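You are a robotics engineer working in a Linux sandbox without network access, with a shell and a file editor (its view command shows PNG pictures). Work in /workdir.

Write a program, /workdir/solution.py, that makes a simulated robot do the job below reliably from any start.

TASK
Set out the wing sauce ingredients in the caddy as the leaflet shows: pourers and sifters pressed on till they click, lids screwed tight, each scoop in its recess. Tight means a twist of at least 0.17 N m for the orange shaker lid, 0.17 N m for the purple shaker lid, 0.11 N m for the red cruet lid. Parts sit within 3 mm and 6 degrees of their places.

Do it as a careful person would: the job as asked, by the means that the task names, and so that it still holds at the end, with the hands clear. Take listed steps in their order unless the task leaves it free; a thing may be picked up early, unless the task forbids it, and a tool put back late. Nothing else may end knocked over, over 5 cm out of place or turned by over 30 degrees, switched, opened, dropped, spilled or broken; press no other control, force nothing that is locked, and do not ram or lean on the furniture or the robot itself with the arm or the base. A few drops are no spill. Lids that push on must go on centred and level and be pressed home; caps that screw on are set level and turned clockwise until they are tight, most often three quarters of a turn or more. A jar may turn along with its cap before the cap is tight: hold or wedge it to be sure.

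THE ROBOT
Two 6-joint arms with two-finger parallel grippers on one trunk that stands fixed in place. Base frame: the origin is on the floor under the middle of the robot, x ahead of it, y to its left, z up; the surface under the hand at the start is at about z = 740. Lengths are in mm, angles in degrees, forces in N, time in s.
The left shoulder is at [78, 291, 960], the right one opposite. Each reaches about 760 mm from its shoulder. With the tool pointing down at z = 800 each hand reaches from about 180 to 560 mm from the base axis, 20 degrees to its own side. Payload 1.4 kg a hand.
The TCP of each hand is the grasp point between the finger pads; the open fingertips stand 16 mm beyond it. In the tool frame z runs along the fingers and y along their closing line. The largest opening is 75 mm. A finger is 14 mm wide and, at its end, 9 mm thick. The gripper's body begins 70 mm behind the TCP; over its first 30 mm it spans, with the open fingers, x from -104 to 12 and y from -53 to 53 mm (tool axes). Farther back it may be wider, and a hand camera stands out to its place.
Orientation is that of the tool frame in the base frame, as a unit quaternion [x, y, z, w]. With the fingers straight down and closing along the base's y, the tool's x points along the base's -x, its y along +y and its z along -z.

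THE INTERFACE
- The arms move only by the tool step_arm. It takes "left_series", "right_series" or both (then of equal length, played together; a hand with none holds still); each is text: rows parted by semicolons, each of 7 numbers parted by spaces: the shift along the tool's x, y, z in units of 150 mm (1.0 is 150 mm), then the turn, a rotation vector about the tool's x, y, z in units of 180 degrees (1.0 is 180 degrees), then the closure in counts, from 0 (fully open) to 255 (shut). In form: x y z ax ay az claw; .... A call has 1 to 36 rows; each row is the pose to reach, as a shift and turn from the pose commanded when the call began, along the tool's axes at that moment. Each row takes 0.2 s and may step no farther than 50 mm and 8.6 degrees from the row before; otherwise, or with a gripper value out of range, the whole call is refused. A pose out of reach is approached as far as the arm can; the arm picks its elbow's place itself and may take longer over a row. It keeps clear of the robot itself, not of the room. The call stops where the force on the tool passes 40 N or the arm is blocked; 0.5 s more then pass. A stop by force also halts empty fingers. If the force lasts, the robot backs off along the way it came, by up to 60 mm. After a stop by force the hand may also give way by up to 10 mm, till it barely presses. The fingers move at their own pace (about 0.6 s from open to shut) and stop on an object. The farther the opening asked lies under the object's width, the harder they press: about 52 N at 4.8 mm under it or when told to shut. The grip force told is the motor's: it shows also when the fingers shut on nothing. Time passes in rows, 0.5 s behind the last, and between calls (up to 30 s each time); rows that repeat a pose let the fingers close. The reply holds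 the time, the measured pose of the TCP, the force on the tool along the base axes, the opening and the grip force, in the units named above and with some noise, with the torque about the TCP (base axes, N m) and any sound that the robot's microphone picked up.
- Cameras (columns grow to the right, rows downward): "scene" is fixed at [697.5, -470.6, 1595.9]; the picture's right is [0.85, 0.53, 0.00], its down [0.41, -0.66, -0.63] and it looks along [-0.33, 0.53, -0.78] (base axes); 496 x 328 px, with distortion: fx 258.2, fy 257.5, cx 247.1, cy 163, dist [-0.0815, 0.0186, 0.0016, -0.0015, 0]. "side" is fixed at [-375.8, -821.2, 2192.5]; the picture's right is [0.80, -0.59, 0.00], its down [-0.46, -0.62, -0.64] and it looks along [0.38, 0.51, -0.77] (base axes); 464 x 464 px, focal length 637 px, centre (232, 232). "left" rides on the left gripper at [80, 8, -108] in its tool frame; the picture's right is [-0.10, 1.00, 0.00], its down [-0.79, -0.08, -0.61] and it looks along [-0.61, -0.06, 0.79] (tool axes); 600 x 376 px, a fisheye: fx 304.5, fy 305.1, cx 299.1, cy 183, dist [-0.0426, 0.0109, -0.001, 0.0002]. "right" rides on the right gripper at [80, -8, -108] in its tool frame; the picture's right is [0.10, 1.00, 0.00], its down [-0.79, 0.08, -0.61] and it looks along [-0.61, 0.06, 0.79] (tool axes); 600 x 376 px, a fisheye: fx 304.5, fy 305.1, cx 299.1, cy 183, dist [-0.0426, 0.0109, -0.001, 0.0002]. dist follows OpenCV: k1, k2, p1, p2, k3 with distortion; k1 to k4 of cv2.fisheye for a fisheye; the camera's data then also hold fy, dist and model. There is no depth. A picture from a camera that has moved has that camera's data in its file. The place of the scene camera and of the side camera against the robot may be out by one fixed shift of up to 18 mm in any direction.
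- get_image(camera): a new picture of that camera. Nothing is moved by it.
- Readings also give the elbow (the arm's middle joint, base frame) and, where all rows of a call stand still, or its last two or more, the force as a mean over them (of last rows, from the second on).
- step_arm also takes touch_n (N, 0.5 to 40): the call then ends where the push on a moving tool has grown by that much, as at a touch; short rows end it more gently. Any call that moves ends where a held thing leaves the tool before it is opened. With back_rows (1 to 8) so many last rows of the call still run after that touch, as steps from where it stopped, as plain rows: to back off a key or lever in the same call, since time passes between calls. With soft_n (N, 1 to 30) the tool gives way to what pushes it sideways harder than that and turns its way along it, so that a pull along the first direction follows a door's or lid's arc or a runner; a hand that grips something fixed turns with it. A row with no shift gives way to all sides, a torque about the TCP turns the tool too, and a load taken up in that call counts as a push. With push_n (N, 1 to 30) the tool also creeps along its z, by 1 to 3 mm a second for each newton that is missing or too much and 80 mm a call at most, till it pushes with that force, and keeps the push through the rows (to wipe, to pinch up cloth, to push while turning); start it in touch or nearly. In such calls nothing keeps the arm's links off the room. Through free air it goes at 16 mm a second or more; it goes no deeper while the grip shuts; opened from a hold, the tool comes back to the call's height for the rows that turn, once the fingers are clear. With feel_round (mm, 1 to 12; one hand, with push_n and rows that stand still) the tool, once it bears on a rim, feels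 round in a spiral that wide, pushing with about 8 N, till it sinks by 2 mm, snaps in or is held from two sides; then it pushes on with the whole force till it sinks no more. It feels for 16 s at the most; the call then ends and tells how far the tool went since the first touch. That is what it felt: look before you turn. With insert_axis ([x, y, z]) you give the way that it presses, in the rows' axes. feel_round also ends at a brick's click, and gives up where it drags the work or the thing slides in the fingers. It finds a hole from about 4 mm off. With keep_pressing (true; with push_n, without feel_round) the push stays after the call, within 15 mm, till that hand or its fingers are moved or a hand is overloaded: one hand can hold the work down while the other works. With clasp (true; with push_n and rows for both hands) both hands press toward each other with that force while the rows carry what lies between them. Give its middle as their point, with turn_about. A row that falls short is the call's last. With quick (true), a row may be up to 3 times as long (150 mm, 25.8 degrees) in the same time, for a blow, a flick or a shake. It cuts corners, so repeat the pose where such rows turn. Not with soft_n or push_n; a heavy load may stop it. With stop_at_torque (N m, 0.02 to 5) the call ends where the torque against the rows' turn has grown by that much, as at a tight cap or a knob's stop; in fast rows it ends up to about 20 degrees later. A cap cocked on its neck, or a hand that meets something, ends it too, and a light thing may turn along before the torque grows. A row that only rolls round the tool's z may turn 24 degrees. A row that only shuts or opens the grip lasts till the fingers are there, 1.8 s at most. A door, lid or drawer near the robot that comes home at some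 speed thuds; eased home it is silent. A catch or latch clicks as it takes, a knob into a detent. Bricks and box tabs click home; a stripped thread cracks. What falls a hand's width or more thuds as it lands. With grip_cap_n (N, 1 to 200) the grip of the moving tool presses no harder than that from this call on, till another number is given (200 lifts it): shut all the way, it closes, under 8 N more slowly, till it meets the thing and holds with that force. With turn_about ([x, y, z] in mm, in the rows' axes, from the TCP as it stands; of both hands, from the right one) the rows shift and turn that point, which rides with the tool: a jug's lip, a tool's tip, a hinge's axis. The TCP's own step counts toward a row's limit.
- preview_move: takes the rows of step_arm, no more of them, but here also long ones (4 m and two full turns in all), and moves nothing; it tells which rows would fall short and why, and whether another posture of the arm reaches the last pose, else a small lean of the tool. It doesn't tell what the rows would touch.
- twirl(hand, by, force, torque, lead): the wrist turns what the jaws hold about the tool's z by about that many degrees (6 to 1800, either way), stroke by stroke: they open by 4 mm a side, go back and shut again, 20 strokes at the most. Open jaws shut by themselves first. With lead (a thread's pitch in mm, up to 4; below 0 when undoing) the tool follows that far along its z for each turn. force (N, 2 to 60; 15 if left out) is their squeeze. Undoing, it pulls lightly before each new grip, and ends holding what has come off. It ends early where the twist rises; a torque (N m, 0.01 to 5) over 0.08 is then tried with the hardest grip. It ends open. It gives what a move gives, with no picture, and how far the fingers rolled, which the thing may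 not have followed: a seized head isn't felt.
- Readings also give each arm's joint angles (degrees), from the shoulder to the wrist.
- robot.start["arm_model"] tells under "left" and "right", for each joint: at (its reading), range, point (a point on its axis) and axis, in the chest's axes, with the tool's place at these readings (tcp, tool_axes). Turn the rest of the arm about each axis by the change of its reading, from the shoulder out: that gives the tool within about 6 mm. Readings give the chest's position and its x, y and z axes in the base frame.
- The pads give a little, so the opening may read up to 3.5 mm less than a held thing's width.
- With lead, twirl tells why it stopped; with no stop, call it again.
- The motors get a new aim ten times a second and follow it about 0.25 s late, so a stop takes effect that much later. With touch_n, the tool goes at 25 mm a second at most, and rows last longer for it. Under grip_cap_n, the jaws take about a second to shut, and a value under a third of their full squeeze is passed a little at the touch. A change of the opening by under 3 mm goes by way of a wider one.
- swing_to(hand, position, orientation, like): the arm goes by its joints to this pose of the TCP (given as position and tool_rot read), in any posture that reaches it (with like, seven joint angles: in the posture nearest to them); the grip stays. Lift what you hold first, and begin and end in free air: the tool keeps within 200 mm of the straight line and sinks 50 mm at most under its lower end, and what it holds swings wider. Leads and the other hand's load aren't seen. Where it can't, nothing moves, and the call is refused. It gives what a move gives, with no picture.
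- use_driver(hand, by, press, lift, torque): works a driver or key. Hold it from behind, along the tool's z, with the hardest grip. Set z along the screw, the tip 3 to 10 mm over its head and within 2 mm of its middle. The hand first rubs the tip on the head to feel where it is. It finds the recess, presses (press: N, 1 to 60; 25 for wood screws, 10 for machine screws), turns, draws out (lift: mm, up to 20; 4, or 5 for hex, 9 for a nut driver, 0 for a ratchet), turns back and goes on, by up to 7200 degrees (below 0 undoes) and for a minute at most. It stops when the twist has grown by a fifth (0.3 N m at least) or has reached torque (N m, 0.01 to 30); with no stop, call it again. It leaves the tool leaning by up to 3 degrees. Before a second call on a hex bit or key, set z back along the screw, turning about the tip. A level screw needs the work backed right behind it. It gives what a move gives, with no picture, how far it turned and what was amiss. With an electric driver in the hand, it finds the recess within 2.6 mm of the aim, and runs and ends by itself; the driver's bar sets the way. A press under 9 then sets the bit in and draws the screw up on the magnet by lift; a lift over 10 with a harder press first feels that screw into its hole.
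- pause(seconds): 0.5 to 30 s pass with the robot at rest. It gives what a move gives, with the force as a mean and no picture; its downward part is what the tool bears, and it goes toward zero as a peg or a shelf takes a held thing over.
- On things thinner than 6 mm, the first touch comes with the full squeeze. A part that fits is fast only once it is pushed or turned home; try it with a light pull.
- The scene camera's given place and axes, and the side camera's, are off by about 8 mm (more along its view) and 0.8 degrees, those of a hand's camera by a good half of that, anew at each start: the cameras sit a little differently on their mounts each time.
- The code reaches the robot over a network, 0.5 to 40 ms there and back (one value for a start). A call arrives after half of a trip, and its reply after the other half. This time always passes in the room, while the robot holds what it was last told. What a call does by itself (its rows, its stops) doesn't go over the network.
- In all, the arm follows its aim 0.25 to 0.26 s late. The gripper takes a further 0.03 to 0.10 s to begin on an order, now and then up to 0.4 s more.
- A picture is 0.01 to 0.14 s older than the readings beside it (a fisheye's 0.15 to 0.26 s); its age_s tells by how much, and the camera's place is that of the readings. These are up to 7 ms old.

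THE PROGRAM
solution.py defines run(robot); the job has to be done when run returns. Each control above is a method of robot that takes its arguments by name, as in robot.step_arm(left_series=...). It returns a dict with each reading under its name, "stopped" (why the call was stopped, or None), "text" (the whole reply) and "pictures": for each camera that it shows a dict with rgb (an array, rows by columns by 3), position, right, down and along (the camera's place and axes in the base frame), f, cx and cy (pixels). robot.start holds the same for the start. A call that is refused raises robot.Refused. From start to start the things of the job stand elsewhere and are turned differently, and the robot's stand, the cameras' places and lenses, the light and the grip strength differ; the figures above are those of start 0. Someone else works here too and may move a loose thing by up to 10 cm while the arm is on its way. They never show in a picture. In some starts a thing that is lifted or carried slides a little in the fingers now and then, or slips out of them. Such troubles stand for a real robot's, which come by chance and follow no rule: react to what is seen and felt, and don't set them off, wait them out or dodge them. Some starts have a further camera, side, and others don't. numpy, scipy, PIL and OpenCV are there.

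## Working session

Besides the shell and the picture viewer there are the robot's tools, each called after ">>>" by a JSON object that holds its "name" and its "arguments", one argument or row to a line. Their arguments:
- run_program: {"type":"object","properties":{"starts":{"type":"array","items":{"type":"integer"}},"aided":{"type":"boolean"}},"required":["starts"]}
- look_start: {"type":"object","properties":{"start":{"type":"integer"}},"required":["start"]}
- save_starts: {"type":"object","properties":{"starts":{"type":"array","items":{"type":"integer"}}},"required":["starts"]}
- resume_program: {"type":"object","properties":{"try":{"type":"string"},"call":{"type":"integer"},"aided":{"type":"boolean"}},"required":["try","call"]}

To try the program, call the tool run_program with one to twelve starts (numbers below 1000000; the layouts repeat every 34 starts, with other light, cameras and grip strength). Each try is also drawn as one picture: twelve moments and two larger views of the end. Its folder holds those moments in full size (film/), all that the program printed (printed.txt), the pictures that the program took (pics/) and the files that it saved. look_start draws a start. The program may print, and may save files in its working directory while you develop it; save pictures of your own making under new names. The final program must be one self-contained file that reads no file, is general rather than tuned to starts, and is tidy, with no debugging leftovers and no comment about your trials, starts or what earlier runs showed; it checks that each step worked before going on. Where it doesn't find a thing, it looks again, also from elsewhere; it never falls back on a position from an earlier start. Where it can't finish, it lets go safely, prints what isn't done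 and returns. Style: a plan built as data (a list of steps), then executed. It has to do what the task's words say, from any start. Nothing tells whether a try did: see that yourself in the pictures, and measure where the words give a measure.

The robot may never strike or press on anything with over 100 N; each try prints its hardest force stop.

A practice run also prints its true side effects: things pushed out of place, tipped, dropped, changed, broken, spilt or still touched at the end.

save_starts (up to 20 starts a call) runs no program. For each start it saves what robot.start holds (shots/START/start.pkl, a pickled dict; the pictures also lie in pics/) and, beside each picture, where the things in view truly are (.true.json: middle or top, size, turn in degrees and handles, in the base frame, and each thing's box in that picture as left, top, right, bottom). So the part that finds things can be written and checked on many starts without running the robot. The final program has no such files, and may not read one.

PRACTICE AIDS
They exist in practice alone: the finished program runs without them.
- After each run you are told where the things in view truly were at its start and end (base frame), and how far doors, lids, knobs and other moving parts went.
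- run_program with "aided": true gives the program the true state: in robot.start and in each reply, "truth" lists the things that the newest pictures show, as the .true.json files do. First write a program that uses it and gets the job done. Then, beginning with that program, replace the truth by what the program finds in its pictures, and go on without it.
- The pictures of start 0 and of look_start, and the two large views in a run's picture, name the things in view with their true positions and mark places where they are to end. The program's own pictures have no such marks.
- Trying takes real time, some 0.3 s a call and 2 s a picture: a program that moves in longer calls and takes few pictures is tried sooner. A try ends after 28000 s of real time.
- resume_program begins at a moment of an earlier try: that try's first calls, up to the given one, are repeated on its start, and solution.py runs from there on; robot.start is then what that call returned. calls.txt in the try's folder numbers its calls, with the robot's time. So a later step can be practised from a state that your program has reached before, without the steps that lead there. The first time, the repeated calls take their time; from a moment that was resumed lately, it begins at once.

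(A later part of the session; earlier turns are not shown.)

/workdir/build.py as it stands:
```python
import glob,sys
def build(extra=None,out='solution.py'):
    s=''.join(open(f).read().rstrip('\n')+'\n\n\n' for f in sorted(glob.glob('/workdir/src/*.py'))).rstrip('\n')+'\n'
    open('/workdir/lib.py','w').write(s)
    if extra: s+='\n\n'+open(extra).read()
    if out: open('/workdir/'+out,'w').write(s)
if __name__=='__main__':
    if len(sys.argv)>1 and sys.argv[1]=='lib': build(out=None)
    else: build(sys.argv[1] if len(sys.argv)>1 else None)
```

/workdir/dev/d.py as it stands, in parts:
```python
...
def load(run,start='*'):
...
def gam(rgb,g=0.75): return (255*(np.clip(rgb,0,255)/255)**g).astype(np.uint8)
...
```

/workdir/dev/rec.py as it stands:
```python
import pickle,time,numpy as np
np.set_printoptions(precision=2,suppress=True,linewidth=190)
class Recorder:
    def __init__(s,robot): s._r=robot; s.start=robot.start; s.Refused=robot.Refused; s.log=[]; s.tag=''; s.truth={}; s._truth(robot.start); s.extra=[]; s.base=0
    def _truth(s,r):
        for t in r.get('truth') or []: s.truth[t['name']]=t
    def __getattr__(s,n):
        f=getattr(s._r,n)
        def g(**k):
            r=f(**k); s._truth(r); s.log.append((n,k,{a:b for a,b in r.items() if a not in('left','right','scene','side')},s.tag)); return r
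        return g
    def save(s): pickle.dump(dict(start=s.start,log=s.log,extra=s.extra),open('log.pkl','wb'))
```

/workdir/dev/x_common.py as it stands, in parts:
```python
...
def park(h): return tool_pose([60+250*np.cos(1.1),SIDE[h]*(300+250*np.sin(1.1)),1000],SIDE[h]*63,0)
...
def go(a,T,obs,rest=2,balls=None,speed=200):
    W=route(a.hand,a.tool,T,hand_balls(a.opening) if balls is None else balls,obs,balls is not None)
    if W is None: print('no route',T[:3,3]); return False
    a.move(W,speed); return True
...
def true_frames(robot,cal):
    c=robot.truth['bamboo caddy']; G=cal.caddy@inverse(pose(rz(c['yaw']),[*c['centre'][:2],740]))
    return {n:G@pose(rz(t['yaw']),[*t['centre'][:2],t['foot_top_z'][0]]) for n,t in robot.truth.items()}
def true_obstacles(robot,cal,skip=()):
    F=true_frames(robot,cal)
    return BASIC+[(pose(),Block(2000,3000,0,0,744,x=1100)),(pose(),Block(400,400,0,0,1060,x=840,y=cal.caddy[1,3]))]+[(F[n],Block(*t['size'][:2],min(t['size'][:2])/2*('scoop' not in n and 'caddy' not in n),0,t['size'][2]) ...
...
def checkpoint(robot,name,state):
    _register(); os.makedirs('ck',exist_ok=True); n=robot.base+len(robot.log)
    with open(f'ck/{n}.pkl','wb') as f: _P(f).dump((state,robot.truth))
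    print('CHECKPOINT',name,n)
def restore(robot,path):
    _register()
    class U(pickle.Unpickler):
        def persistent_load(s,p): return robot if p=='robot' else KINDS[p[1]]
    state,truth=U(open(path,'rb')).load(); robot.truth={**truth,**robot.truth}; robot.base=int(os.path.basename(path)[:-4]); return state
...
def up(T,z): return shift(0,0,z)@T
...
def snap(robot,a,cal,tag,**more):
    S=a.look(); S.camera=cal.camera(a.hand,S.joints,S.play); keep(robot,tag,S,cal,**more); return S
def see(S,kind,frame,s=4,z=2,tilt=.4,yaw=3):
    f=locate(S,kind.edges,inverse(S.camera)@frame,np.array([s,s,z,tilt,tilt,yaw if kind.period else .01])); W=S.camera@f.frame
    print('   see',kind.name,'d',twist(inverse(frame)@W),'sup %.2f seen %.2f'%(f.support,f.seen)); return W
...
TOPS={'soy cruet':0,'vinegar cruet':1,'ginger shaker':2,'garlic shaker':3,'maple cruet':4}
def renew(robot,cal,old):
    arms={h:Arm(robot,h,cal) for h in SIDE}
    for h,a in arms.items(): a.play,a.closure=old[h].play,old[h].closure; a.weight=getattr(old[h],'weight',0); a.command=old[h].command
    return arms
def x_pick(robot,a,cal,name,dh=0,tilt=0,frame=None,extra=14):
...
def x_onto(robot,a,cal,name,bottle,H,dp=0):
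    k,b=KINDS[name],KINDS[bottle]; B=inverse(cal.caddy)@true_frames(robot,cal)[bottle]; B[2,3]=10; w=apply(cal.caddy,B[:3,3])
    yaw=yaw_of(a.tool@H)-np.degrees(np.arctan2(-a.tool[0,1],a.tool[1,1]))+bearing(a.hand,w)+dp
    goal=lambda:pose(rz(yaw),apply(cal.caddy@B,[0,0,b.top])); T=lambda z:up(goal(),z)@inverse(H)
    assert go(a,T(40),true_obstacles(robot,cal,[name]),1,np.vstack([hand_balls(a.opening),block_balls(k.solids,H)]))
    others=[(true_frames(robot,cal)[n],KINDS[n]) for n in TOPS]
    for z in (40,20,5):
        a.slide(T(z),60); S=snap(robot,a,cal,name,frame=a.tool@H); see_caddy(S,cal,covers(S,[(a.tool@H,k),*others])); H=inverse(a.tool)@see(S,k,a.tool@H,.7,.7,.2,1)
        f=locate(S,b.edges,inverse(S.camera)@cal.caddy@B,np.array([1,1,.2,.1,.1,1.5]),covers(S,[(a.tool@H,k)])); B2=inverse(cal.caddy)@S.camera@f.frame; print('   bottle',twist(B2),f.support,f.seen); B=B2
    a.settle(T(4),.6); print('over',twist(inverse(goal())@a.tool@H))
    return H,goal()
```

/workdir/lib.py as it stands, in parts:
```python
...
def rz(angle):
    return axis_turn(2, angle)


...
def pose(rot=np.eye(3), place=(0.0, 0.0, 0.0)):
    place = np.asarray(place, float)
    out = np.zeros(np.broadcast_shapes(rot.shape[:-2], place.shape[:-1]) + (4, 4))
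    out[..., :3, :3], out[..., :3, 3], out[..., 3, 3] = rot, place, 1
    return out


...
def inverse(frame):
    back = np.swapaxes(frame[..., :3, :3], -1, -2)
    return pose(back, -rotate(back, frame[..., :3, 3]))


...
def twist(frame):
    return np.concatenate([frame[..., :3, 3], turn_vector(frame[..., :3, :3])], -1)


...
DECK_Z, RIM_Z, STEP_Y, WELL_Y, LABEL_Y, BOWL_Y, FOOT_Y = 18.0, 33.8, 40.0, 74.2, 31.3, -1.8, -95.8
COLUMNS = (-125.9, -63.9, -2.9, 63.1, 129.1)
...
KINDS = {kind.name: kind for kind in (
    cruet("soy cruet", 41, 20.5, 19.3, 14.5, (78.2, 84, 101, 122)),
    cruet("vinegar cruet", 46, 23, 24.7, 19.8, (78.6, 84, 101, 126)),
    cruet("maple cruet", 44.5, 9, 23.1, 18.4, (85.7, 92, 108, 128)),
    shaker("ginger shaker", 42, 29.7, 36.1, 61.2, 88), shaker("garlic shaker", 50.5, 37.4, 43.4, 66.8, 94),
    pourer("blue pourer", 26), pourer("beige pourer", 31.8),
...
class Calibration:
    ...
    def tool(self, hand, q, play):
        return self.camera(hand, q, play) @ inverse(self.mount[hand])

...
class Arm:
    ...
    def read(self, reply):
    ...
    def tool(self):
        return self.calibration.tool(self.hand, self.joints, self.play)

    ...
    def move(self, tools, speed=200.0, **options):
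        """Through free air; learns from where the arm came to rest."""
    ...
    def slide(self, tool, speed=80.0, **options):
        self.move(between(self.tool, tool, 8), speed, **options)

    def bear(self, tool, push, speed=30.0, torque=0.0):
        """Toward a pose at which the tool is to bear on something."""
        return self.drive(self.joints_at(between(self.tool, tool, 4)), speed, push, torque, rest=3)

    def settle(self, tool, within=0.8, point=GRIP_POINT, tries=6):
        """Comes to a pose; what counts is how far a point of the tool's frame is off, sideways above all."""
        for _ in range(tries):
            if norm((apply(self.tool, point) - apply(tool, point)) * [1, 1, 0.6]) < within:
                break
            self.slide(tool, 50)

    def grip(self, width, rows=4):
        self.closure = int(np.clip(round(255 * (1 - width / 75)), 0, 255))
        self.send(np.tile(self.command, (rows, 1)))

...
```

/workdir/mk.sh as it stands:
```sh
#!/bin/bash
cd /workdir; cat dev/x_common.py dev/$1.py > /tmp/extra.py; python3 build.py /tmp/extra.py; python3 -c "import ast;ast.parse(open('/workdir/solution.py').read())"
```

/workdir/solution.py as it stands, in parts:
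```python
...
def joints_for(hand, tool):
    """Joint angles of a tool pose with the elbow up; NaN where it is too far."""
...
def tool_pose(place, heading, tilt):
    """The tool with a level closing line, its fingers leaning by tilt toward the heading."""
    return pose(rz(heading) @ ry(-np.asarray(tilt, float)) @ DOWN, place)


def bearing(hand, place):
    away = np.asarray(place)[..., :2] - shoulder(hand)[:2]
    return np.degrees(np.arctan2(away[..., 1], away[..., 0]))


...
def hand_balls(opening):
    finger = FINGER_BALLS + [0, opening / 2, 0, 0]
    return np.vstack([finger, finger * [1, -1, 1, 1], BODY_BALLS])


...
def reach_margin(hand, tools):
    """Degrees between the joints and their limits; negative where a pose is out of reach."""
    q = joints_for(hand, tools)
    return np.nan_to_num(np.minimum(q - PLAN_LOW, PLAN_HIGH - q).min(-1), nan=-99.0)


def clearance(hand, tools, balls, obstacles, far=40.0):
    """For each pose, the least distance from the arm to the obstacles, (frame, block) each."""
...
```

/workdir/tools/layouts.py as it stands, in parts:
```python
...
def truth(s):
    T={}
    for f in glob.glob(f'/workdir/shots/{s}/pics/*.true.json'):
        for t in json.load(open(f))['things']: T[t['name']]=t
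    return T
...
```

View /workdir/runs/022_start0/film.png

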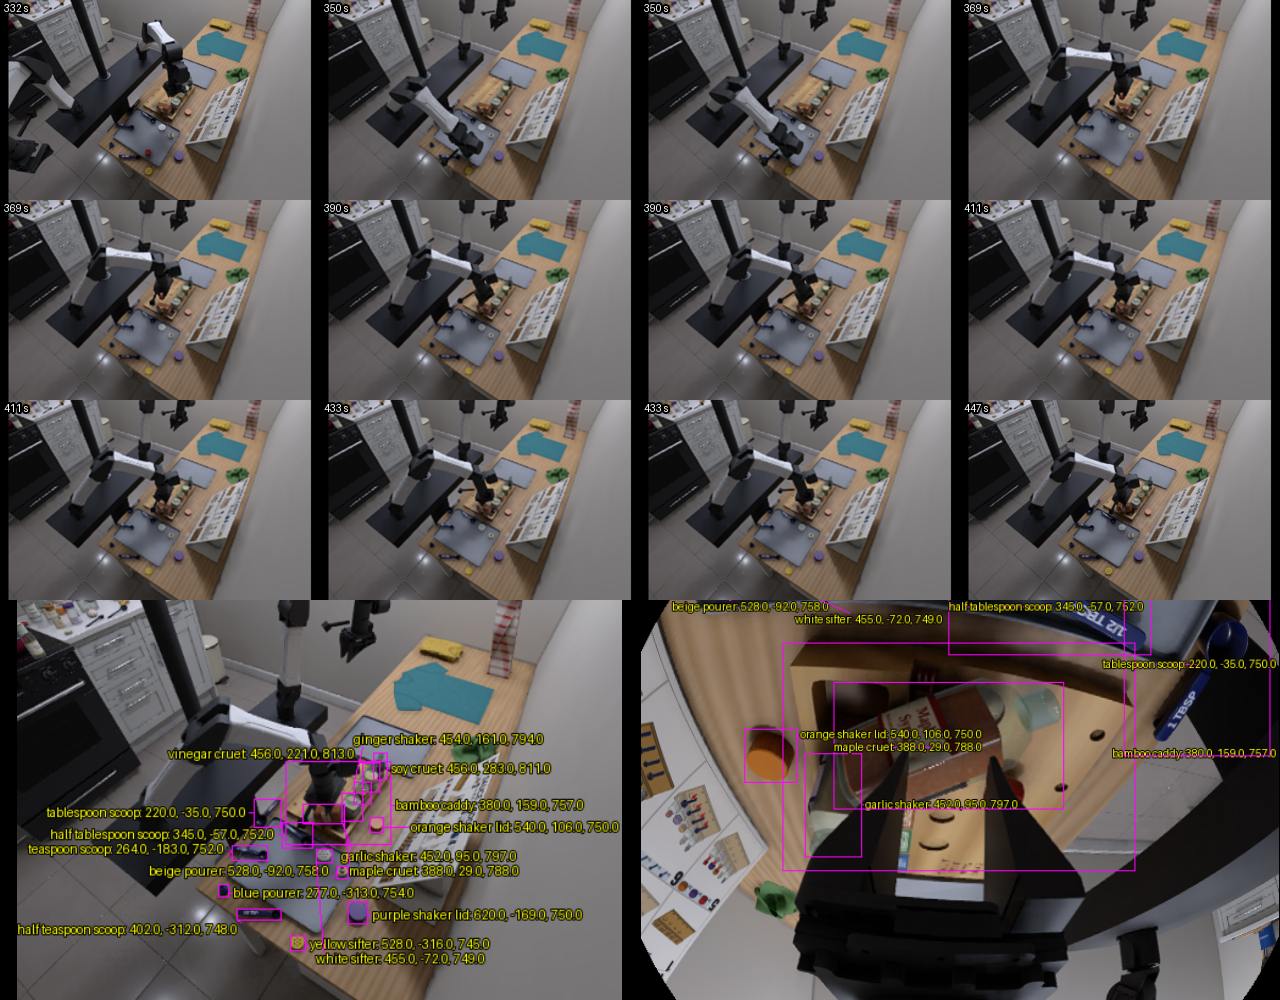

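```bash
cd /workdir && python3 - <<'E'
import pickle,numpy as np
L=pickle.load(open('runs/017_start0/log.pkl','rb'))
last=None
for i,(n,k,r,tag) in enumerate(L['log']):
    m=[t for t in r.get('truth') or [] if 'maple' in t['name']]
    if i>len(L['log'])-62:
        print(i,n,r.get('clock'),r.get('left_position'),r.get('left_width'),r.get('left_contact_force'),(r.get('stopped') or '')[:60],r.get('heard'),[ (t['centre'],t.get('tilt'),t['yaw']) for t in m], {a:b for a,b in k.items() if 'series' not in a})
E
tail -32 runs/017_start0/printed.txt; grep -n "def x_bottle" -A28 runs/017_start0/solution.py
```

```text
213 step_arm 270.0 [457.6, 219.9, 869.5] 23.9 [-0.1, -0.4, 1.6] stopped in row 9 (left hand): the force on the tool changed  None [([528.0, 499.0, 808.0], 0, 59.0)] {'touch_n': 6}
214 pause 271.0 [457.5, 220.0, 869.5] 23.9 [0.8, -0.3, 0.7]  None [([528.0, 499.0, 808.0], 0, 59.0)] {'seconds': 0.5}
215 get_image None None None None  None [([528.0, 499.0, 808.0], 0, 59.0)] {'camera': 'left'}
216 step_arm 272.3 [456.2, 220.3, 868.4] 36.7 [-0.2, 0.4, 0.9]  None [([528.0, 499.0, 808.0], 0, 59.0)] {}
217 step_arm 274.1 [452.8, 221.1, 912.7] 36.7 [-1.1, -0.4, -0.5]  None [([528.0, 499.0, 808.0], 0, 59.0)] {}
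218 pause 275.1 [453.0, 221.2, 912.7] 36.7 [-0.9, -0.3, 0.0]  None [([528.0, 499.0, 808.0], 0, 59.0)] {'seconds': 0.5}
219 get_image None None None None  None [([528.0, 499.0, 808.0], 0, 59.0)] {'camera': 'left'}
220 step_arm 278.0 [522.8, 506.3, 928.6] 40.9 [-2.0, -0.4, 0.3]  None [([528.0, 499.0, 808.0], 0, 59.0)] {}
221 pause 279.0 [522.9, 506.3, 928.6] 40.9 [-0.7, -0.4, 0.0]  None [([528.0, 499.0, 808.0], 0, 59.0)] {'seconds': 0.5}
222 get_image None None None None  None [([528.0, 499.0, 808.0], 0, 59.0)] {'camera': 'left'}
223 step_arm 280.7 [529.4, 508.6, 906.6] 40.9 [-2.6, -1.1, -0.5]  None [([528.0, 499.0, 808.0], 0, 59.0)] {}
224 step_arm 281.4 [529.0, 508.4, 901.0] 40.9 [2.0, -0.7, 0.1]  None [([528.0, 499.0, 808.0], 0, 59.0)] {}
225 step_arm 282.2 [530.0, 507.3, 904.9] 40.9 [1.6, 1.2, 0.6]  None [([528.0, 499.0, 808.0], 0, 59.0)] {}
226 step_arm 283.1 [529.2, 507.2, 905.5] 40.9 [3.3, 2.1, 0.8]  None [([528.0, 499.0, 808.0], 0, 59.0)] {}
227 step_arm 284.6 [531.3, 508.6, 875.6] 40.9 [1.0, 0.7, -0.5]  None [([528.0, 499.0, 808.0], 0, 59.0)] {}
228 step_arm 285.3 [530.6, 506.9, 875.3] 40.9 [2.8, 1.6, -0.7]  None [([528.0, 499.0, 808.0], 0, 59.0)] {}
229 step_arm 286.1 [530.0, 508.1, 875.8] 40.9 [1.9, 1.3, 0.2]  None [([528.0, 499.0, 808.0], 0, 59.0)] {}
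230 step_arm 286.8 [527.9, 507.6, 875.5] 40.9 [1.1, 0.0, -0.3]  None [([528.0, 499.0, 808.0], 0, 59.0)] {}
231 step_arm 287.5 [528.5, 507.7, 876.2] 40.9 [-1.4, -0.6, 0.1]  None [([528.0, 499.0, 808.0], 0, 59.0)] {}
232 step_arm 288.2 [529.9, 507.7, 877.2] 40.9 [-0.4, -0.2, 0.0]  None [([528.0, 499.0, 808.0], 0, 59.0)] {}
233 step_arm 288.9 [529.5, 508.7, 877.2] 40.9 [-0.1, 0.5, 0.7]  None [([528.0, 499.0, 808.0], 0, 59.0)] {}
234 pause 289.9 [530.0, 507.9, 877.3] 40.9 [-0.6, 0.3, -0.7]  None [([528.0, 499.0, 808.0], 0, 59.0)] {'seconds': 0.5}
235 get_image None None None None  None [([528.0, 499.0, 808.0], 0, 59.0)] {'camera': 'left'}
236 step_arm 290.9 [530.5, 506.7, 875.6] 40.9 [-3.7, -1.1, -0.3]  None [([528.0, 499.0, 808.0], 0, 59.0)] {}
237 step_arm 291.6 [528.8, 506.6, 872.5] 40.9 [0.5, -0.5, 0.2]  None [([528.0, 499.0, 808.0], 0, 59.0)] {}
238 step_arm 292.4 [528.3, 506.5, 874.9] 40.9 [1.7, 0.8, 0.3]  None [([528.0, 499.0, 808.0], 0, 59.0)] {}
239 step_arm 293.1 [530.3, 505.4, 878.4] 40.9 [-2.7, -1.3, -0.9]  None [([528.0, 499.0, 808.0], 0, 59.0)] {}
240 step_arm 293.9 [529.2, 505.5, 873.5] 40.9 [1.5, 0.1, 0.3]  None [([528.0, 499.0, 808.0], 0, 59.0)] {}
241 step_arm 294.8 [530.9, 505.4, 875.4] 40.9 [3.8, 0.2, 0.2]  None [([528.0, 499.0, 808.0], 0, 59.0)] {}
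242 step_arm 296.5 [530.5, 505.7, 877.6] 22.0 [-0.7, -0.2, 0.2]  None [([528.0, 499.0, 808.0], 0, 58.0)] {}
243 pause 297.5 [530.5, 505.7, 877.6] 22.0 [-1.1, -0.1, -0.5]  None [([528.0, 499.0, 808.0], 0, 58.0)] {'seconds': 0.5}
244 get_image None None None None  None [([528.0, 499.0, 808.0], 0, 58.0)] {'camera': 'left'}
245 step_arm 299.4 [524.9, 502.2, 917.1] 22.0 [-3.3, -0.7, -3.8]  None [([520.0, 495.0, 847.0], 2, 58.0)] {}
246 pause 300.4 [525.0, 501.8, 917.7] 22.0 [-0.4, -0.3, -2.0]  None [([520.0, 495.0, 848.0], 2, 58.0)] {'seconds': 0.5}
247 get_image None None None None  None [([520.0, 495.0, 848.0], 2, 58.0)] {'camera': 'left'}
248 step_arm 310.0 [484.9, 109.1, 924.6] 22.0 [1.3, 2.3, -3.6]  None [([492.0, 118.0, 858.0], 5, 10.0)] {}
249 step_arm 312.1 [437.5, 22.3, 919.2] 22.0 [-2.0, 1.1, -4.2]  None [([435.0, 30.0, 852.0], 3, -1.0)] {}
250 step_arm 313.2 [447.3, 19.8, 929.6] 22.0 [-0.3, 0.8, -4.4]  None [([447.0, 28.0, 862.0], 1, -2.0)] {}
251 step_arm 314.0 [448.8, 21.7, 932.3] 22.0 [-1.7, 0.7, -3.5]  None [([449.0, 30.0, 865.0], 0, -2.0)] {}
252 step_arm 314.7 [449.9, 22.9, 931.4] 22.0 [1.0, -0.2, -2.4]  None [([449.0, 30.0, 864.0], 0, -2.0)] {}
253 step_arm 315.4 [449.9, 23.0, 931.3] 22.0 [0.2, -1.0, -3.8]  None [([449.0, 30.0, 864.0], 0, -2.0)] {}
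254 pause 316.4 [449.8, 22.9, 931.2] 22.0 [0.0, 0.7, -2.6]  None [([449.0, 30.0, 864.0], 0, -2.0)] {'seconds': 0.5}
255 get_image None None None None  None [([449.0, 30.0, 864.0], 0, -2.0)] {'camera': 'left'}
256 step_arm 317.9 [450.4, 21.8, 912.2] 22.0 [2.9, -0.6, -1.2]  None [([450.0, 29.0, 844.0], 1, -2.0)] {}
257 step_arm 318.7 [449.4, 22.9, 909.7] 22.0 [0.9, -1.2, -3.9]  None [([448.0, 30.0, 842.0], 1, -2.0)] {}
258 step_arm 319.4 [449.3, 22.1, 912.2] 22.0 [2.8, -0.6, -3.3]  None [([449.0, 30.0, 844.0], 0, -1.0)] {}
259 pause 320.4 [449.8, 22.8, 911.7] 22.0 [0.9, -0.8, -3.9]  None [([449.0, 30.0, 844.0], 0, -1.0)] {'seconds': 0.5}
260 get_image None None None None  None [([449.0, 30.0, 844.0], 0, -1.0)] {'camera': 'left'}
261 step_arm 321.4 [449.7, 23.7, 912.3] 22.0 [-2.3, 1.4, -2.6]  None [([449.0, 30.0, 845.0], 0, -1.0)] {}
262 step_arm 322.1 [449.6, 21.4, 913.4] 22.0 [-0.3, 1.0, -3.3]  None [([450.0, 30.0, 846.0], 0, -1.0)] {}
263 step_arm 322.8 [449.6, 21.8, 913.6] 22.0 [0.0, 0.0, -2.6]  None [([450.0, 30.0, 847.0], 0, -1.0)] {}
264 step_arm 323.5 [449.2, 22.2, 912.6] 22.0 [-1.1, 1.6, -4.0]  None [([449.0, 30.0, 846.0], 1, -1.0)] {}
265 step_arm 324.3 [449.7, 21.8, 911.4] 22.0 [-1.1, -0.1, -3.2]  None [([450.0, 30.0, 844.0], 1, -1.0)] {}
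266 step_arm 325.0 [450.3, 21.8, 910.8] 22.0 [1.2, 0.0, -3.6]  None [([450.0, 30.0, 843.0], 1, -1.0)] {}
267 step_arm 327.6 [449.7, 21.0, 880.9] 22.0 [-0.7, -0.5, -0.4] stopped in row 10 (left hand): the force on the tool changed None [([450.0, 29.0, 814.0], 0, -1.0)] {'touch_n': 6}
268 pause 328.6 [449.8, 21.0, 880.9] 22.0 [-0.2, -0.3, -0.6]  None [([450.0, 29.0, 814.0], 0, -1.0)] {'seconds': 0.5}
269 get_image None None None None  None [([450.0, 29.0, 814.0], 0, -1.0)] {'camera': 'left'}
270 step_arm 329.9 [449.7, 21.0, 880.9] 35.0 [0.2, 0.1, 0.6]  None [([450.0, 29.0, 814.0], 0, -1.0)] {}
271 step_arm 331.7 [448.8, 22.6, 922.8] 35.0 [-0.8, -0.2, 0.2]  None [([450.0, 29.0, 814.0], 0, -1.0)] {}
272 pause 332.7 [448.8, 22.6, 922.9] 35.0 [-0.8, 1.2, 0.1]  None [([450.0, 29.0, 814.0], 0, -1.0)] {'seconds': 0.5}
273 get_image None None None None  None [([450.0, 29.0, 814.0], 0, -1.0)] {'camera': 'left'}
   caddy d [-0.04  0.05 -0.21  0.04  0.06  0.01] sup 0.73 seen 0.80 sur 0.6
   see vinegar cruet d [ 0.29  0.09  0.51 -0.02  0.01  0.  ] sup 0.81 seen 1.00
   in caddy [-64.32  74.33  11.08   0.03  -0.36 140.6 ]
CHECKPOINT vinegar cruet 264
===== maple cruet
   see maple cruet d [ 2.89 -0.77 -0.92 -0.27 -0.23  0.46] sup 0.79 seen 1.00
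settle 0.2916004971771141
settle 1.7300839959818664
   see maple cruet d [-0.63 -0.1   0.35 -0.08 -0.08 -0.3 ] sup 0.80 seen 1.00
settle 1.0812337827337046
at         tool [519.52 502.41 870.3 ] F [3.8 0.2 0.2] M [-0.01  0.03 -0.01] w 40.9 0.1  [("left joints allow a turn about the tool's z of", [120.0, -120.0])]
shut       tool [519.27 502.39 872.33] F [-0.32  0.18  0.06] M [-0.02  0.05 -0.01] w 22.0 51.9  [("left joints allow a turn about the tool's z of", [120.0, -120.0])]
   see maple cruet d [ 0.02  0.1   0.27  0.09 -0.2  -1.09] sup 0.80 seen 0.82
held [ 1.06 -0.71  1.45 -0.23 -0.33  0.23]
lifted     tool [513.83 500.36 912.76] F [-3.3 -0.7 -3.8] M [ 0.02 -0.04  0.02] w 22.0 51.9  [("left joints allow a turn about the tool's z of", [120.0, -120.0])]
   see maple cruet d [ 0.46 -0.1  -0.01 -0.04 -0.24  0.2 ] sup 0.80 seen 0.82
no route [441.27  32.32 927.54]
settle 0.6350555739631432
   caddy d [ 0.43  1.08  0.21  0.1  -0.06  0.04] sup 0.65 seen 0.10 sur 1.0
   see maple cruet d [ 0.05 -0.11  0.02 -0.08  0.01 -0.16] sup 0.74 seen 0.81
settle 0.5199937131002097
   caddy d [ 0.1  -0.12  0.05  0.   -0.01  0.01] sup 0.58 seen 0.11 sur 0.2
   see maple cruet d [ 0.07 -0.23 -0.06 -0.08 -0.04  0.03] sup 0.75 seen 0.82
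settle 1.37653307710127 [ 0.81 -0.04 -0.98  0.15  0.03  0.07]
over       tool [442.02  31.8  906.61] F [ 1.2  0.  -3.6] M [0.   0.01 0.02] w 22.0 52.0  [("left joints allow a turn about the tool's z of", [120.0, -120.0])]
down       tool [441.76  31.67 876.71] F [-0.7 -0.5 -0.4] M [-0.04 -0.05  0.03] w 22.0 51.9 stopped in row 10 (left hand): the force on the tool changed by as much as was asked; the commanded pose now lies on the row's line, as far along as the tool got [("left joints allow a turn about the tool's z of", [120.0, -120.0]), ('stopped in row 10 (left hand)', "the force on the tool changed by as much as was asked; the commanded pose now lies on the row's line, as far along as the tool got")]
   in caddy [129.88  75.16   7.92   0.02  -0.21  90.06]
open       tool [441.73  31.7  876.66] F [0.34 0.09 0.1 ] M [0.04 0.01 0.01] w 35.0 0.0  [("left joints allow a turn about the tool's z of", [120.0, -120.0])]
   caddy d [-0.11 -0.13 -0.12 -0.01  0.01  0.01] sup 0.53 seen 0.11 sur 0.3
   see maple cruet d [ 0.12  0.05 -0.96 -0.19 -0.21  0.13] sup 0.74 seen 1.00
   in caddy [129.8   75.22   6.91   0.03  -0.52  90.19]
CHECKPOINT maple cruet 318
1147:def x_bottle(robot,a,cal,name,col,dh=0,tilt=0,dp=0):
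1148-    H=x_pick(robot,a,cal,name,dh,tilt); k=KINDS[name]; w=apply(cal.caddy,[COLUMNS[col],WELL_Y,RIM_Z])
1149-    hy=yaw_of(a.tool@H)-np.degrees(np.arctan2(-a.tool[0,1],a.tool[1,1])); yaw=bearing(a.hand,w)+dp+hy-yaw_of(cal.caddy)
1150-    if k.period: yaw=90*round(yaw/90)
1151-    goal=lambda:cal.caddy@pose(rz(yaw),[COLUMNS[col],WELL_Y,RIM_Z])
1152-    H=x_over(robot,a,cal,name,H,goal,(25,5),true_obstacles(robot,cal,[name])); tell(a,'over')
1153-    a.slide(up(goal(),-40)@inverse(H),25,touch_n=6); tell(a,'down'); print('   in caddy',twist(inverse(cal.caddy)@a.tool@H)); S=snap(robot,a,cal,name,frame=a.tool@H)
1154-    a.open_to(k.grip_width+12); tell(a,'open'); F=a.tool@H; a.slide(up(a.tool,45),60); S=snap(robot,a,cal,name,frame=F); see_caddy(S,cal,covers(S,[(F,k)])); F=see(S,k,F,2,2); print('   in caddy',twist(inverse(cal.caddy)@F))
1155-    return F
1156-def run(robot):
1157-    robot=Recorder(robot); cal,arms=restore(robot,'/workdir/runs/016_start0/ck/44.pkl'); a=arms['left']; W={}
1158-    try:
1159-        for n,c,dh,t in (('ginger shaker',2,0,0),('garlic shaker',3,0,30),('soy cruet',0,0,0),('vinegar cruet',1,0,0),('maple cruet',4,0,15)):
1160-            print('=====',n); W[n]=x_bottle(robot,a,cal,n,c,dh,t); checkpoint(robot,n,(cal,arms,W))
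1161-    finally: robot.save()
```

```bash
cd /workdir && python3 - <<'E'
import pickle,numpy as np
A=pickle.load(open('runs/017_start0/log.pkl','rb'))
for r in (18,22):
    L=pickle.load(open(f'runs/0{r}_start0/log.pkl','rb'))
    print({k:v for k,v in L['start'].items() if k in('clock','left_position','left_width','left_contact_force')})
    print([(t['name'],t['centre'],t.get('tilt')) for t in L['start']['truth'] if 'cruet' in t['name'] or 'shaker' in t['name']])
r=A['log'][-2][2]; print({k:v for k,v in r.items() if k in('clock','left_position','left_width','left_contact_force')}); print([(t['name'],t['centre'],t.get('tilt')) for t in r['truth'] if 'cruet' in t['name'] or 'shaker' in t['name']])
E
head -3 runs/017_start0/calls.txt; sed -n '44,47p;286,320p' runs/017_start0/calls.txt | tr '\n' ';'; echo;  sed -n '44,47p;286,322p' runs/022_start0/calls.txt | tr '\n' ';'
```

```text
{'clock': 331.7, 'left_position': [448.7, 23.8, 955.5], 'left_contact_force': [-0.1, 1.4, -0.4], 'left_width': 34.9}
[('soy cruet', [456.0, 283.0, 811.0], 0), ('vinegar cruet', [456.0, 221.0, 813.0], 0), ('ginger shaker', [454.0, 161.0, 794.0], 0), ('garlic shaker', [453.0, 94.0, 797.0], 0), ('maple cruet', [388.0, 29.0, 788.0], 108), ('orange shaker lid', [540.0, 106.0, 750.0], 0), ('purple shaker lid', [620.0, -169.0, 750.0], 0)]
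{'clock': 331.7, 'left_position': [448.9, 24.0, 955.5], 'left_contact_force': [-2.4, -0.2, -0.3], 'left_width': 35.3}
[('soy cruet', [456.0, 283.0, 811.0], 0), ('vinegar cruet', [456.0, 221.0, 813.0], 0), ('ginger shaker', [454.0, 161.0, 794.0], 0), ('garlic shaker', [453.0, 94.0, 797.0], 0), ('maple cruet', [388.0, 29.0, 788.0], 108), ('orange shaker lid', [540.0, 106.0, 750.0], 0), ('purple shaker lid', [620.0, -169.0, 750.0], 0)]
{'clock': 332.7, 'left_position': [448.8, 22.6, 922.9], 'left_contact_force': [-0.8, 1.2, 0.1], 'left_width': 35.0}
[('soy cruet', [456.0, 283.0, 811.0], 0), ('vinegar cruet', [455.0, 220.0, 813.0], 0), ('ginger shaker', [454.0, 161.0, 794.0], 0), ('garlic shaker', [453.0, 94.0, 797.0], 0), ('maple cruet', [450.0, 29.0, 814.0], 0), ('orange shaker lid', [540.0, 106.0, 750.0], 0), ('purple shaker lid', [620.0, -169.0, 750.0], 0)]
1 3.2 s step_arm
2 5.3 s step_arm
3 6.3 s pause
44 64.8 s get_image;45 68.8 s step_arm;46 69.9 s pause;47 69.9 s get_image;286 294.8 s step_arm;287 296.5 s step_arm;288 297.5 s pause;289 297.5 s get_image;290 299.4 s step_arm;291 300.4 s pause;292 300.4 s get_image;293 310.0 s step_arm;294 312.1 s step_arm;295 313.2 s step_arm;296 314.0 s step_arm;297 314.7 s step_arm;298 315.4 s step_arm;299 316.4 s pause;300 316.4 s get_image;301 317.9 s step_arm;302 318.7 s step_arm;303 319.4 s step_arm;304 320.4 s pause;305 320.4 s get_image;306 321.4 s step_arm;307 322.1 s step_arm;308 322.8 s step_arm;309 323.5 s step_arm;310 324.3 s step_arm;311 325.0 s step_arm;312 327.6 s step_arm;313 328.6 s pause;314 328.6 s get_image;315 329.9 s step_arm;316 331.7 s step_arm;317 332.7 s pause;318 332.7 s get_image;
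44 64.8 s get_image;45 68.8 s step_arm;46 69.9 s pause;47 69.9 s get_image;286 294.8 s step_arm;287 296.5 s step_arm;288 297.5 s pause;289 297.5 s get_image;290 299.4 s step_arm;291 300.4 s pause;292 300.4 s get_image;293 310.0 s step_arm;294 312.1 s step_arm;295 313.2 s step_arm;296 314.0 s step_arm;297 314.7 s step_arm;298 315.4 s step_arm;299 316.4 s pause;300 316.4 s get_image;301 317.9 s step_arm;302 318.7 s step_arm;303 319.4 s step_arm;304 320.4 s pause;305 320.4 s get_image;306 321.4 s step_arm;307 322.1 s step_arm;308 322.8 s step_arm;309 323.5 s step_arm;310 324.3 s step_arm;311 325.0 s step_arm;312 327.6 s step_arm;313 328.6 s pause;314 328.6 s get_image;315 329.9 s step_arm;316 331.7 s step_arm;317 332.7 s pause;318 331.7 s get_image;319 336.7 s step_arm;320 341.9 s step_arm;321 342.9 s pause;322 342.9 s get_image;
```

```bash
cd /workdir
python3 - <<'E'
import re
s=open('dev/x_common.py').read()
s=s.replace("B=inverse(cal.caddy)@true_frames(robot,cal)[bottle]; B[2,3]=10;","B=inverse(cal.caddy)@true_frames(robot,cal)[bottle]; B[:3,3]=COLUMNS[TOPS[bottle]],WELL_Y,10;")
s=s.replace("f.support,f.seen); B=B2","f.support,f.seen); B=B2 if f.support>0.5 else B")
s=s.replace("others=[(true_frames(robot,cal)[n],KINDS[n]) for n in TOPS]","others=[(true_frames(robot,cal)[n],KINDS[n]) for n in TOPS]")
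open('dev/x_common.py','w').write(s)
E
cat > dev/x8.py <<'E'
def run(robot):
    robot=Recorder(robot); cal,arms,W=restore(robot,'/workdir/runs/017_start0/ck/264.pkl'); arms=renew(robot,cal,arms); a=arms['right']
    for n in TOPS: print(n,robot.truth[n]['centre'],robot.truth[n].get('tilt'))
    try:
        l=arms['left']; l.command=l.joints; l.slide(up(l.tool,50)); go(l,park('left'),true_obstacles(robot,cal))
        n='white sifter'; H=x_pick(robot,a,cal,n,0,20); H,G=x_onto(robot,a,cal,n,'garlic shaker',H,0); checkpoint(robot,n+' over',(cal,arms,H,G))
        rel=lambda:twist(inverse(G)@a.tool@H)
        for z,p in ((0,0),(-2,1),(-3,3),(-4,6),(-4,9),(-4,12),(-4,15),(-4,18),(-4,21),(-4,24),(-4,27)):
            ok=a.bear(up(G,z)@inverse(H),p); print(z,p,rel(),a.force,a.moment,a.heard,a.stop or '',robot.truth[n]['centre'])
            if a.heard or not ok: break
        a.heard=''; a.bear(a.tool,0); print(rel(),a.force); snap(robot,a,cal,n,frame=a.tool@H); a.grip(56); F=a.tool@H; a.slide(up(a.tool,40)); S=snap(robot,a,cal,n,frame=F); F=see(S,KINDS[n],F,1,2); print('sifter at',twist(inverse(G)@F))
        checkpoint(robot,n+' done',(cal,arms,H,G))
        n='purple shaker lid'; H=x_pick(robot,a,cal,n,0,25); H,G=x_onto(robot,a,cal,n,'garlic shaker',H,40); checkpoint(robot,n+' over',(cal,arms,H,G))
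        for z,p in ((0,0),(-3,1),(-6,2),(-8,3)):
            a.bear(up(G,z)@inverse(H),p); print(z,p,rel(),a.force,a.moment,a.heard,robot.truth[n]['centre'])
        snap(robot,a,cal,n,frame=a.tool@H); z=-8; checkpoint(robot,n+' on',(cal,arms,H,G))
        for stroke in range(6):
            for ang in range(10,81,10):
                ok=a.bear(up(G,z)@pose(rz(-ang))@inverse(H),3,60); print(stroke,ang,rel(),a.force,a.moment,a.heard,a.stop or '',robot.truth[n]['centre'],robot.truth[n]['yaw'])
                if a.heard or not ok or abs(rel()[5]+ang)>8: return
            zz=rel()[2]+1; a.grip(62); a.bear(up(G,zz)@pose(rz(-80))@inverse(H),0); a.move(up(G,zz)@pose(rz(np.linspace(-80,0,11)))@inverse(H),100); a.settle(up(G,zz)@inverse(H)); a.grip(0); S=snap(robot,a,cal,n,frame=a.tool@H); see(S,KINDS[n],a.tool@H,1,2,2); checkpoint(robot,n+' regrip',(cal,arms,H,G))
    finally: robot.save()
E
./mk.sh x8; ls runs/017_start0/ck
```

```text
102.pkl
158.pkl
210.pkl
264.pkl
318.pkl
```

>>> {"name": "resume_program", "arguments": {
  "try": "017_start0",
  "call": 264,
  "aided": true
}}

```text
start 0: the program crashed; ended at 297 s after 13 calls; force stops 0; side effects: cd tray tops is still touched; picture: runs/023_start0/film.png
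truly, at the start (base frame, mm): bamboo caddy middle [380.0, 159.0, 757.0], turned -91.0 degrees; soy cruet middle [434.0, 489.0, 805.0], turned -63.0 degrees; vinegar cruet middle [303.0, 439.0, 807.0], turned 92.0 degrees; ginger shaker middle [295.0, 616.0, 784.0], turned 0.0 degrees; garlic shaker middle [614.0, 501.0, 787.0], turned -62.0 degrees; maple cruet middle [528.0, 499.0, 808.0], turned 59.0 degrees; half tablespoon scoop middle [345.0, -57.0, 752.0], turned -99.0 degrees; half teaspoon scoop middle [402.0, -312.0, 748.0], turned -61.0 degrees; teaspoon scoop middle [264.0, -183.0, 752.0], turned -73.0 degrees; tablespoon scoop middle [220.0, -35.0, 750.0], turned -180.0 degrees; blue pourer middle [277.0, -313.0, 754.0], turned 118.0 degrees; beige pourer middle [528.0, -92.0, 758.0], turned 131.0 degrees; yellow sifter middle [528.0, -316.0, 745.0], turned -118.0 degrees; orange shaker lid middle [540.0, 106.0, 750.0], turned 82.0 degrees; white sifter middle [455.0, -72.0, 749.0], turned -90.0 degrees; purple shaker lid middle [620.0, -169.0, 750.0], turned -39.0 degrees
truly, at the end (base frame, mm): bamboo caddy middle [380.0, 159.0, 757.0], turned -91.0 degrees; soy cruet middle [456.0, 284.0, 811.0], turned -93.0 degrees; vinegar cruet middle [455.0, 222.0, 813.0], turned 50.0 degrees; ginger shaker middle [455.0, 161.0, 794.0], turned -92.0 degrees; garlic shaker middle [452.0, 94.0, 797.0], turned -91.0 degrees; maple cruet middle [528.0, 499.0, 808.0], turned 59.0 degrees; half tablespoon scoop middle [345.0, -57.0, 752.0], turned -99.0 degrees; half teaspoon scoop middle [402.0, -312.0, 748.0], turned -61.0 degrees; teaspoon scoop middle [264.0, -183.0, 752.0], turned -73.0 degrees; tablespoon scoop middle [220.0, -35.0, 750.0], turned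 -180.0 degrees; blue pourer middle [277.0, -313.0, 754.0], turned 118.0 degrees; beige pourer middle [528.0, -92.0, 758.0], turned 131.0 degrees; yellow sifter middle [528.0, -316.0, 745.0], turned -118.0 degrees; orange shaker lid middle [540.0, 106.0, 750.0], turned 82.0 degrees; white sifter middle [455.0, -72.0, 749.0], turned -90.0 degrees; purple shaker lid middle [620.0, -169.0, 750.0], turned -39.0 degrees
soy cruet [456.0, 284.0, 811.0] 0
vinegar cruet [455.0, 222.0, 813.0] 0
ginger shaker [455.0, 161.0, 794.0] 0
garlic shaker [452.0, 94.0, 797.0] 0
maple cruet [528.0, 499.0, 808.0] 0
   see white sifter d [ 0.23 -0.01  0.56  0.07  0.12  0.  ] sup 0.86 seen 1.00
   see white sifter d [ 0.35  0.69 -0.26  0.22  0.11 -0.  ] sup 0.81 seen 1.00
Traceback (most recent call last):
  File "solution.py", line 1203, in run
    n='white sifter'; H=x_pick(robot,a,cal,n,0,20); H,G=x_onto(robot,a,cal,n,'garlic shaker',H,0); checkpoint(robot,n+' over',(cal,arms,H,G))
                        ~~~~~~^^^^^^^^^^^^^^^^^^^^
  File "solution.py", line 1184, in x_pick
    a.settle(G()); tell(a,'at'); a.grip(0); tell(a,'shut'); S=snap(robot,a,cal,name,frame=F); F=see(S,k,F,2,1)
    ~~~~~~~~^^^^^
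  File "solution.py", line 959, in settle
    self.slide(tool, 50)
    ~~~~~~~~~~^^^^^^^^^^
  File "solution.py", line 948, in slide
    self.move(between(self.tool, tool, 8), speed, **options)
    ~~~~~~~~~^^^^^^^^^^^^^^^^^^^^^^^^^^^^^^^^^^^^^^^^^^^^^^^
  File "solution.py", line 944, in move
    raise Setback("the hand met something")
solmod.Setback: the hand met something
```

```bash
cd /workdir && python3 - <<'E'
import pickle,numpy as np
L=pickle.load(open('runs/023_start0/log.pkl','rb'))
for i,(n,k,r,tag) in enumerate(L['log']):
    print(i,n,r.get('right_position'),r.get('right_width'),r.get('right_contact_force'),r.get('right_mean force'),r.get('right_moment'))
E
python3 - <<'E'
import sys; sys.path.insert(0,'/workdir/dev')
from d import *
shots,cal,F=load(23)
from PIL import Image
Image.fromarray(np.hstack([gam(S.rgb) for S in shots])).save('view/a.png')
E
```

```text
0 step_arm [179.3, -528.9, 1003.1] 75.0 [0.4, 0.4, -0.1] [0.07, -0.19, -0.43] [0.04, -0.02, 0.01]
1 step_arm [179.3, -528.9, 1003.1] 75.0 [-1.4, -0.5, -0.5] [0.11, 0.13, 0.09] [-0.02, -0.01, 0.03]
2 step_arm [449.1, -68.4, 805.0] 56.7 [-0.3, -0.4, -0.5] [-1.15, -0.8, -0.14] [0.0, 0.0, 0.02]
3 pause [449.1, -68.3, 805.0] 56.7 [-1.1, 0.2, 0.9] [-0.63, -0.2, 0.02] [0.01, -0.01, -0.01]
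4 get_image None None None None None
5 step_arm [453.5, -66.3, 799.1] 56.7 [-0.7, 0.3, 0.3] [-0.76, -0.72, 0.01] [-0.01, 0.0, 0.01]
6 step_arm [452.5, -65.3, 797.1] 56.7 [-0.4, 0.1, -0.5] [0.82, 0.88, -0.2] [0.0, -0.01, -0.02]
7 step_arm [453.1, -65.2, 772.7] 56.7 [-0.1, 0.0, 0.3] [-0.07, 0.02, 0.01] [0.02, 0.03, -0.03]
8 pause [453.1, -65.2, 772.7] 56.7 [1.4, 0.5, 0.8] [0.22, 0.36, 0.74] [-0.02, 0.0, -0.02]
9 get_image None None None None None
10 step_arm [453.9, -66.2, 771.8] 56.7 [0.0, -1.2, 4.1] [-0.47, -0.47, 3.89] [0.09, 0.04, -0.01]
11 step_arm [453.6, -65.2, 771.3] 56.7 [-0.5, -0.3, 3.4] [-0.54, -0.53, 3.78] [0.09, 0.06, 0.01]
12 step_arm [453.9, -65.7, 770.9] 56.7 [-1.0, -0.5, 5.5] [-0.71, -0.81, 5.37] [0.14, 0.07, 0.07]
```

View /workdir/view/a.png

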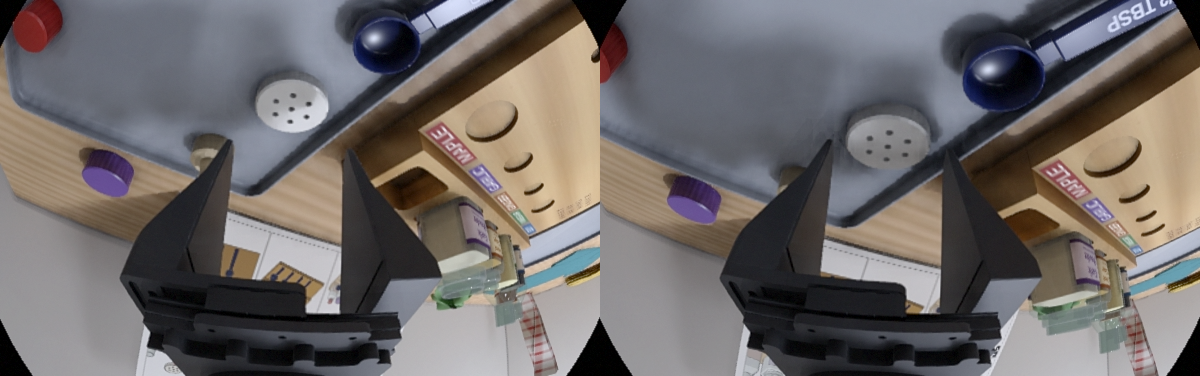

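```bash
cd /workdir && sed -i "s/H=x_pick(robot,a,cal,n,0,20); H,G=x_onto(robot,a,cal,n,'garlic shaker',H,0)/H=x_pick(robot,a,cal,n,55,15); H,G=x_onto(robot,a,cal,n,'garlic shaker',H,0)/" dev/x8.py && ./mk.sh x8
```

```text
(no output)
```

>>> {"name": "resume_program", "arguments": {
  "try": "017_start0",
  "call": 264,
  "aided": true
}}

```text
start 0: the program crashed; ended at 308 s after 23 calls; force stops 0; side effects: cd sifter garlic is still touched; picture: runs/024_start0/film.png
truly, at the start (base frame, mm): bamboo caddy middle [380.0, 159.0, 757.0], turned -91.0 degrees; soy cruet middle [434.0, 489.0, 805.0], turned -63.0 degrees; vinegar cruet middle [303.0, 439.0, 807.0], turned 92.0 degrees; ginger shaker middle [295.0, 616.0, 784.0], turned 0.0 degrees; garlic shaker middle [614.0, 501.0, 787.0], turned -62.0 degrees; maple cruet middle [528.0, 499.0, 808.0], turned 59.0 degrees; half tablespoon scoop middle [345.0, -57.0, 752.0], turned -99.0 degrees; half teaspoon scoop middle [402.0, -312.0, 748.0], turned -61.0 degrees; teaspoon scoop middle [264.0, -183.0, 752.0], turned -73.0 degrees; tablespoon scoop middle [220.0, -35.0, 750.0], turned -180.0 degrees; blue pourer middle [277.0, -313.0, 754.0], turned 118.0 degrees; beige pourer middle [528.0, -92.0, 758.0], turned 131.0 degrees; yellow sifter middle [528.0, -316.0, 745.0], turned -118.0 degrees; orange shaker lid middle [540.0, 106.0, 750.0], turned 82.0 degrees; white sifter middle [455.0, -72.0, 749.0], turned -90.0 degrees; purple shaker lid middle [620.0, -169.0, 750.0], turned -39.0 degrees
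truly, at the end (base frame, mm): bamboo caddy middle [380.0, 159.0, 757.0], turned -91.0 degrees; soy cruet middle [456.0, 284.0, 811.0], turned -93.0 degrees; vinegar cruet middle [455.0, 222.0, 813.0], turned 50.0 degrees; ginger shaker middle [455.0, 161.0, 794.0], turned -92.0 degrees; garlic shaker middle [452.0, 94.0, 797.0], turned -91.0 degrees; maple cruet middle [528.0, 499.0, 808.0], turned 59.0 degrees; half tablespoon scoop middle [345.0, -57.0, 752.0], turned -99.0 degrees; half teaspoon scoop middle [402.0, -312.0, 748.0], turned -61.0 degrees; teaspoon scoop middle [264.0, -183.0, 752.0], turned -73.0 degrees; tablespoon scoop middle [220.0, -35.0, 750.0], turned -180.0 degrees; blue pourer middle [277.0, -313.0, 754.0], turned 118.0 degrees; beige pourer middle [528.0, -92.0, 758.0], turned 131.0 degrees; yellow sifter middle [528.0, -316.0, 745.0], turned -118.0 degrees; orange shaker lid middle [540.0, 106.0, 750.0], turned 82.0 degrees; white sifter middle [455.0, -73.0, 797.0], turned -90.0 degrees; purple shaker lid middle [620.0, -169.0, 750.0], turned -39.0 degrees
soy cruet [456.0, 284.0, 811.0] 0
vinegar cruet [455.0, 222.0, 813.0] 0
ginger shaker [455.0, 161.0, 794.0] 0
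garlic shaker [452.0, 94.0, 797.0] 0
maple cruet [528.0, 499.0, 808.0] 0
   see white sifter d [-4.6   0.72 -3.34  0.03  0.02 -0.  ] sup 0.56 seen 1.00
   see white sifter d [4.35 0.45 3.61 0.06 0.44 0.  ] sup 0.75 seen 1.00
at         tool [446.01 -70.63 763.27] F [0.59 0.2  0.03] M [ 0.03 -0.03  0.03] w 57.0  []
shut       tool [445.55 -72.13 763.29] F [0.08 0.08 1.16] M [0.   0.01 0.  ] w 41.3  []
   see white sifter d [ 0.82 -0.29  0.43  0.03  0.21  0.  ] sup 0.76 seen 0.74
held [-0.31  0.04  0.01  0.11 -0.14 -0.17]
lifted     tool [445.52 -72.04 811.7 ] F [-0.17  0.19 -0.74] M [ 0.    0.01 -0.01] w 41.3  []
   see white sifter d [-0.1   0.04  0.06  0.02 -0.11  0.  ] sup 0.86 seen 0.74
no route [441.61  96.4  902.74]
Traceback (most recent call last):
  File "solution.py", line 1203, in run
    n='white sifter'; H=x_pick(robot,a,cal,n,55,15); H,G=x_onto(robot,a,cal,n,'garlic shaker',H,0); checkpoint(robot,n+' over',(cal,arms,H,G))
                                                         ~~~~~~^^^^^^^^^^^^^^^^^^^^^^^^^^^^^^^^^^^
  File "solution.py", line 1191, in x_onto
    assert go(a,T(40),true_obstacles(robot,cal,[name]),1,np.vstack([hand_balls(a.opening),block_balls(k.solids,H)]))
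           ~~^^^^^^^^^^^^^^^^^^^^^^^^^^^^^^^^^^^^^^^^^^^^^^^^^^^^^^^^^^^^^^^^^^^^^^^^^^^^^^^^^^^^^^^^^^^^^^^^^^^^^^^
AssertionError
```

```bash
cd /workdir && cat > /tmp/t.py <<'E'
import sys; sys.path[:0]=['/workdir','/workdir/dev']
exec(open('/workdir/solution.py').read())
import pickle
L=pickle.load(open('runs/024_start0/log.pkl','rb'))
class R: start=L['start']; Refused=Exception
robot=Recorder(R); cal,arms,W=restore(robot,'/workdir/runs/017_start0/ck/264.pkl'); arms=renew(robot,cal,arms); a=arms['right']
for n,k,r,t in L['log']:
    robot._truth(r)
    if 'right_position' in r: a.read(r)
obs=true_obstacles(robot,cal,['white sifter'])
g=tool_pose([441.6,96.4,902.7],bearing('right',np.array([441.6,96.4,902.7])),15)
balls=hand_balls(41)
print(a.tool[:3,3],reach_margin('right',a.tool),reach_margin('right',g),joints_for('right',g),clearance('right',np.array([a.tool,g]),balls,obs))
E
python3 /tmp/t.py
```

```text
[445.61 -72.01 811.79] 34.97099575666334 -99.0 [46.09   nan   nan   nan 90.    0.  ] [38.58 40.  ]
```

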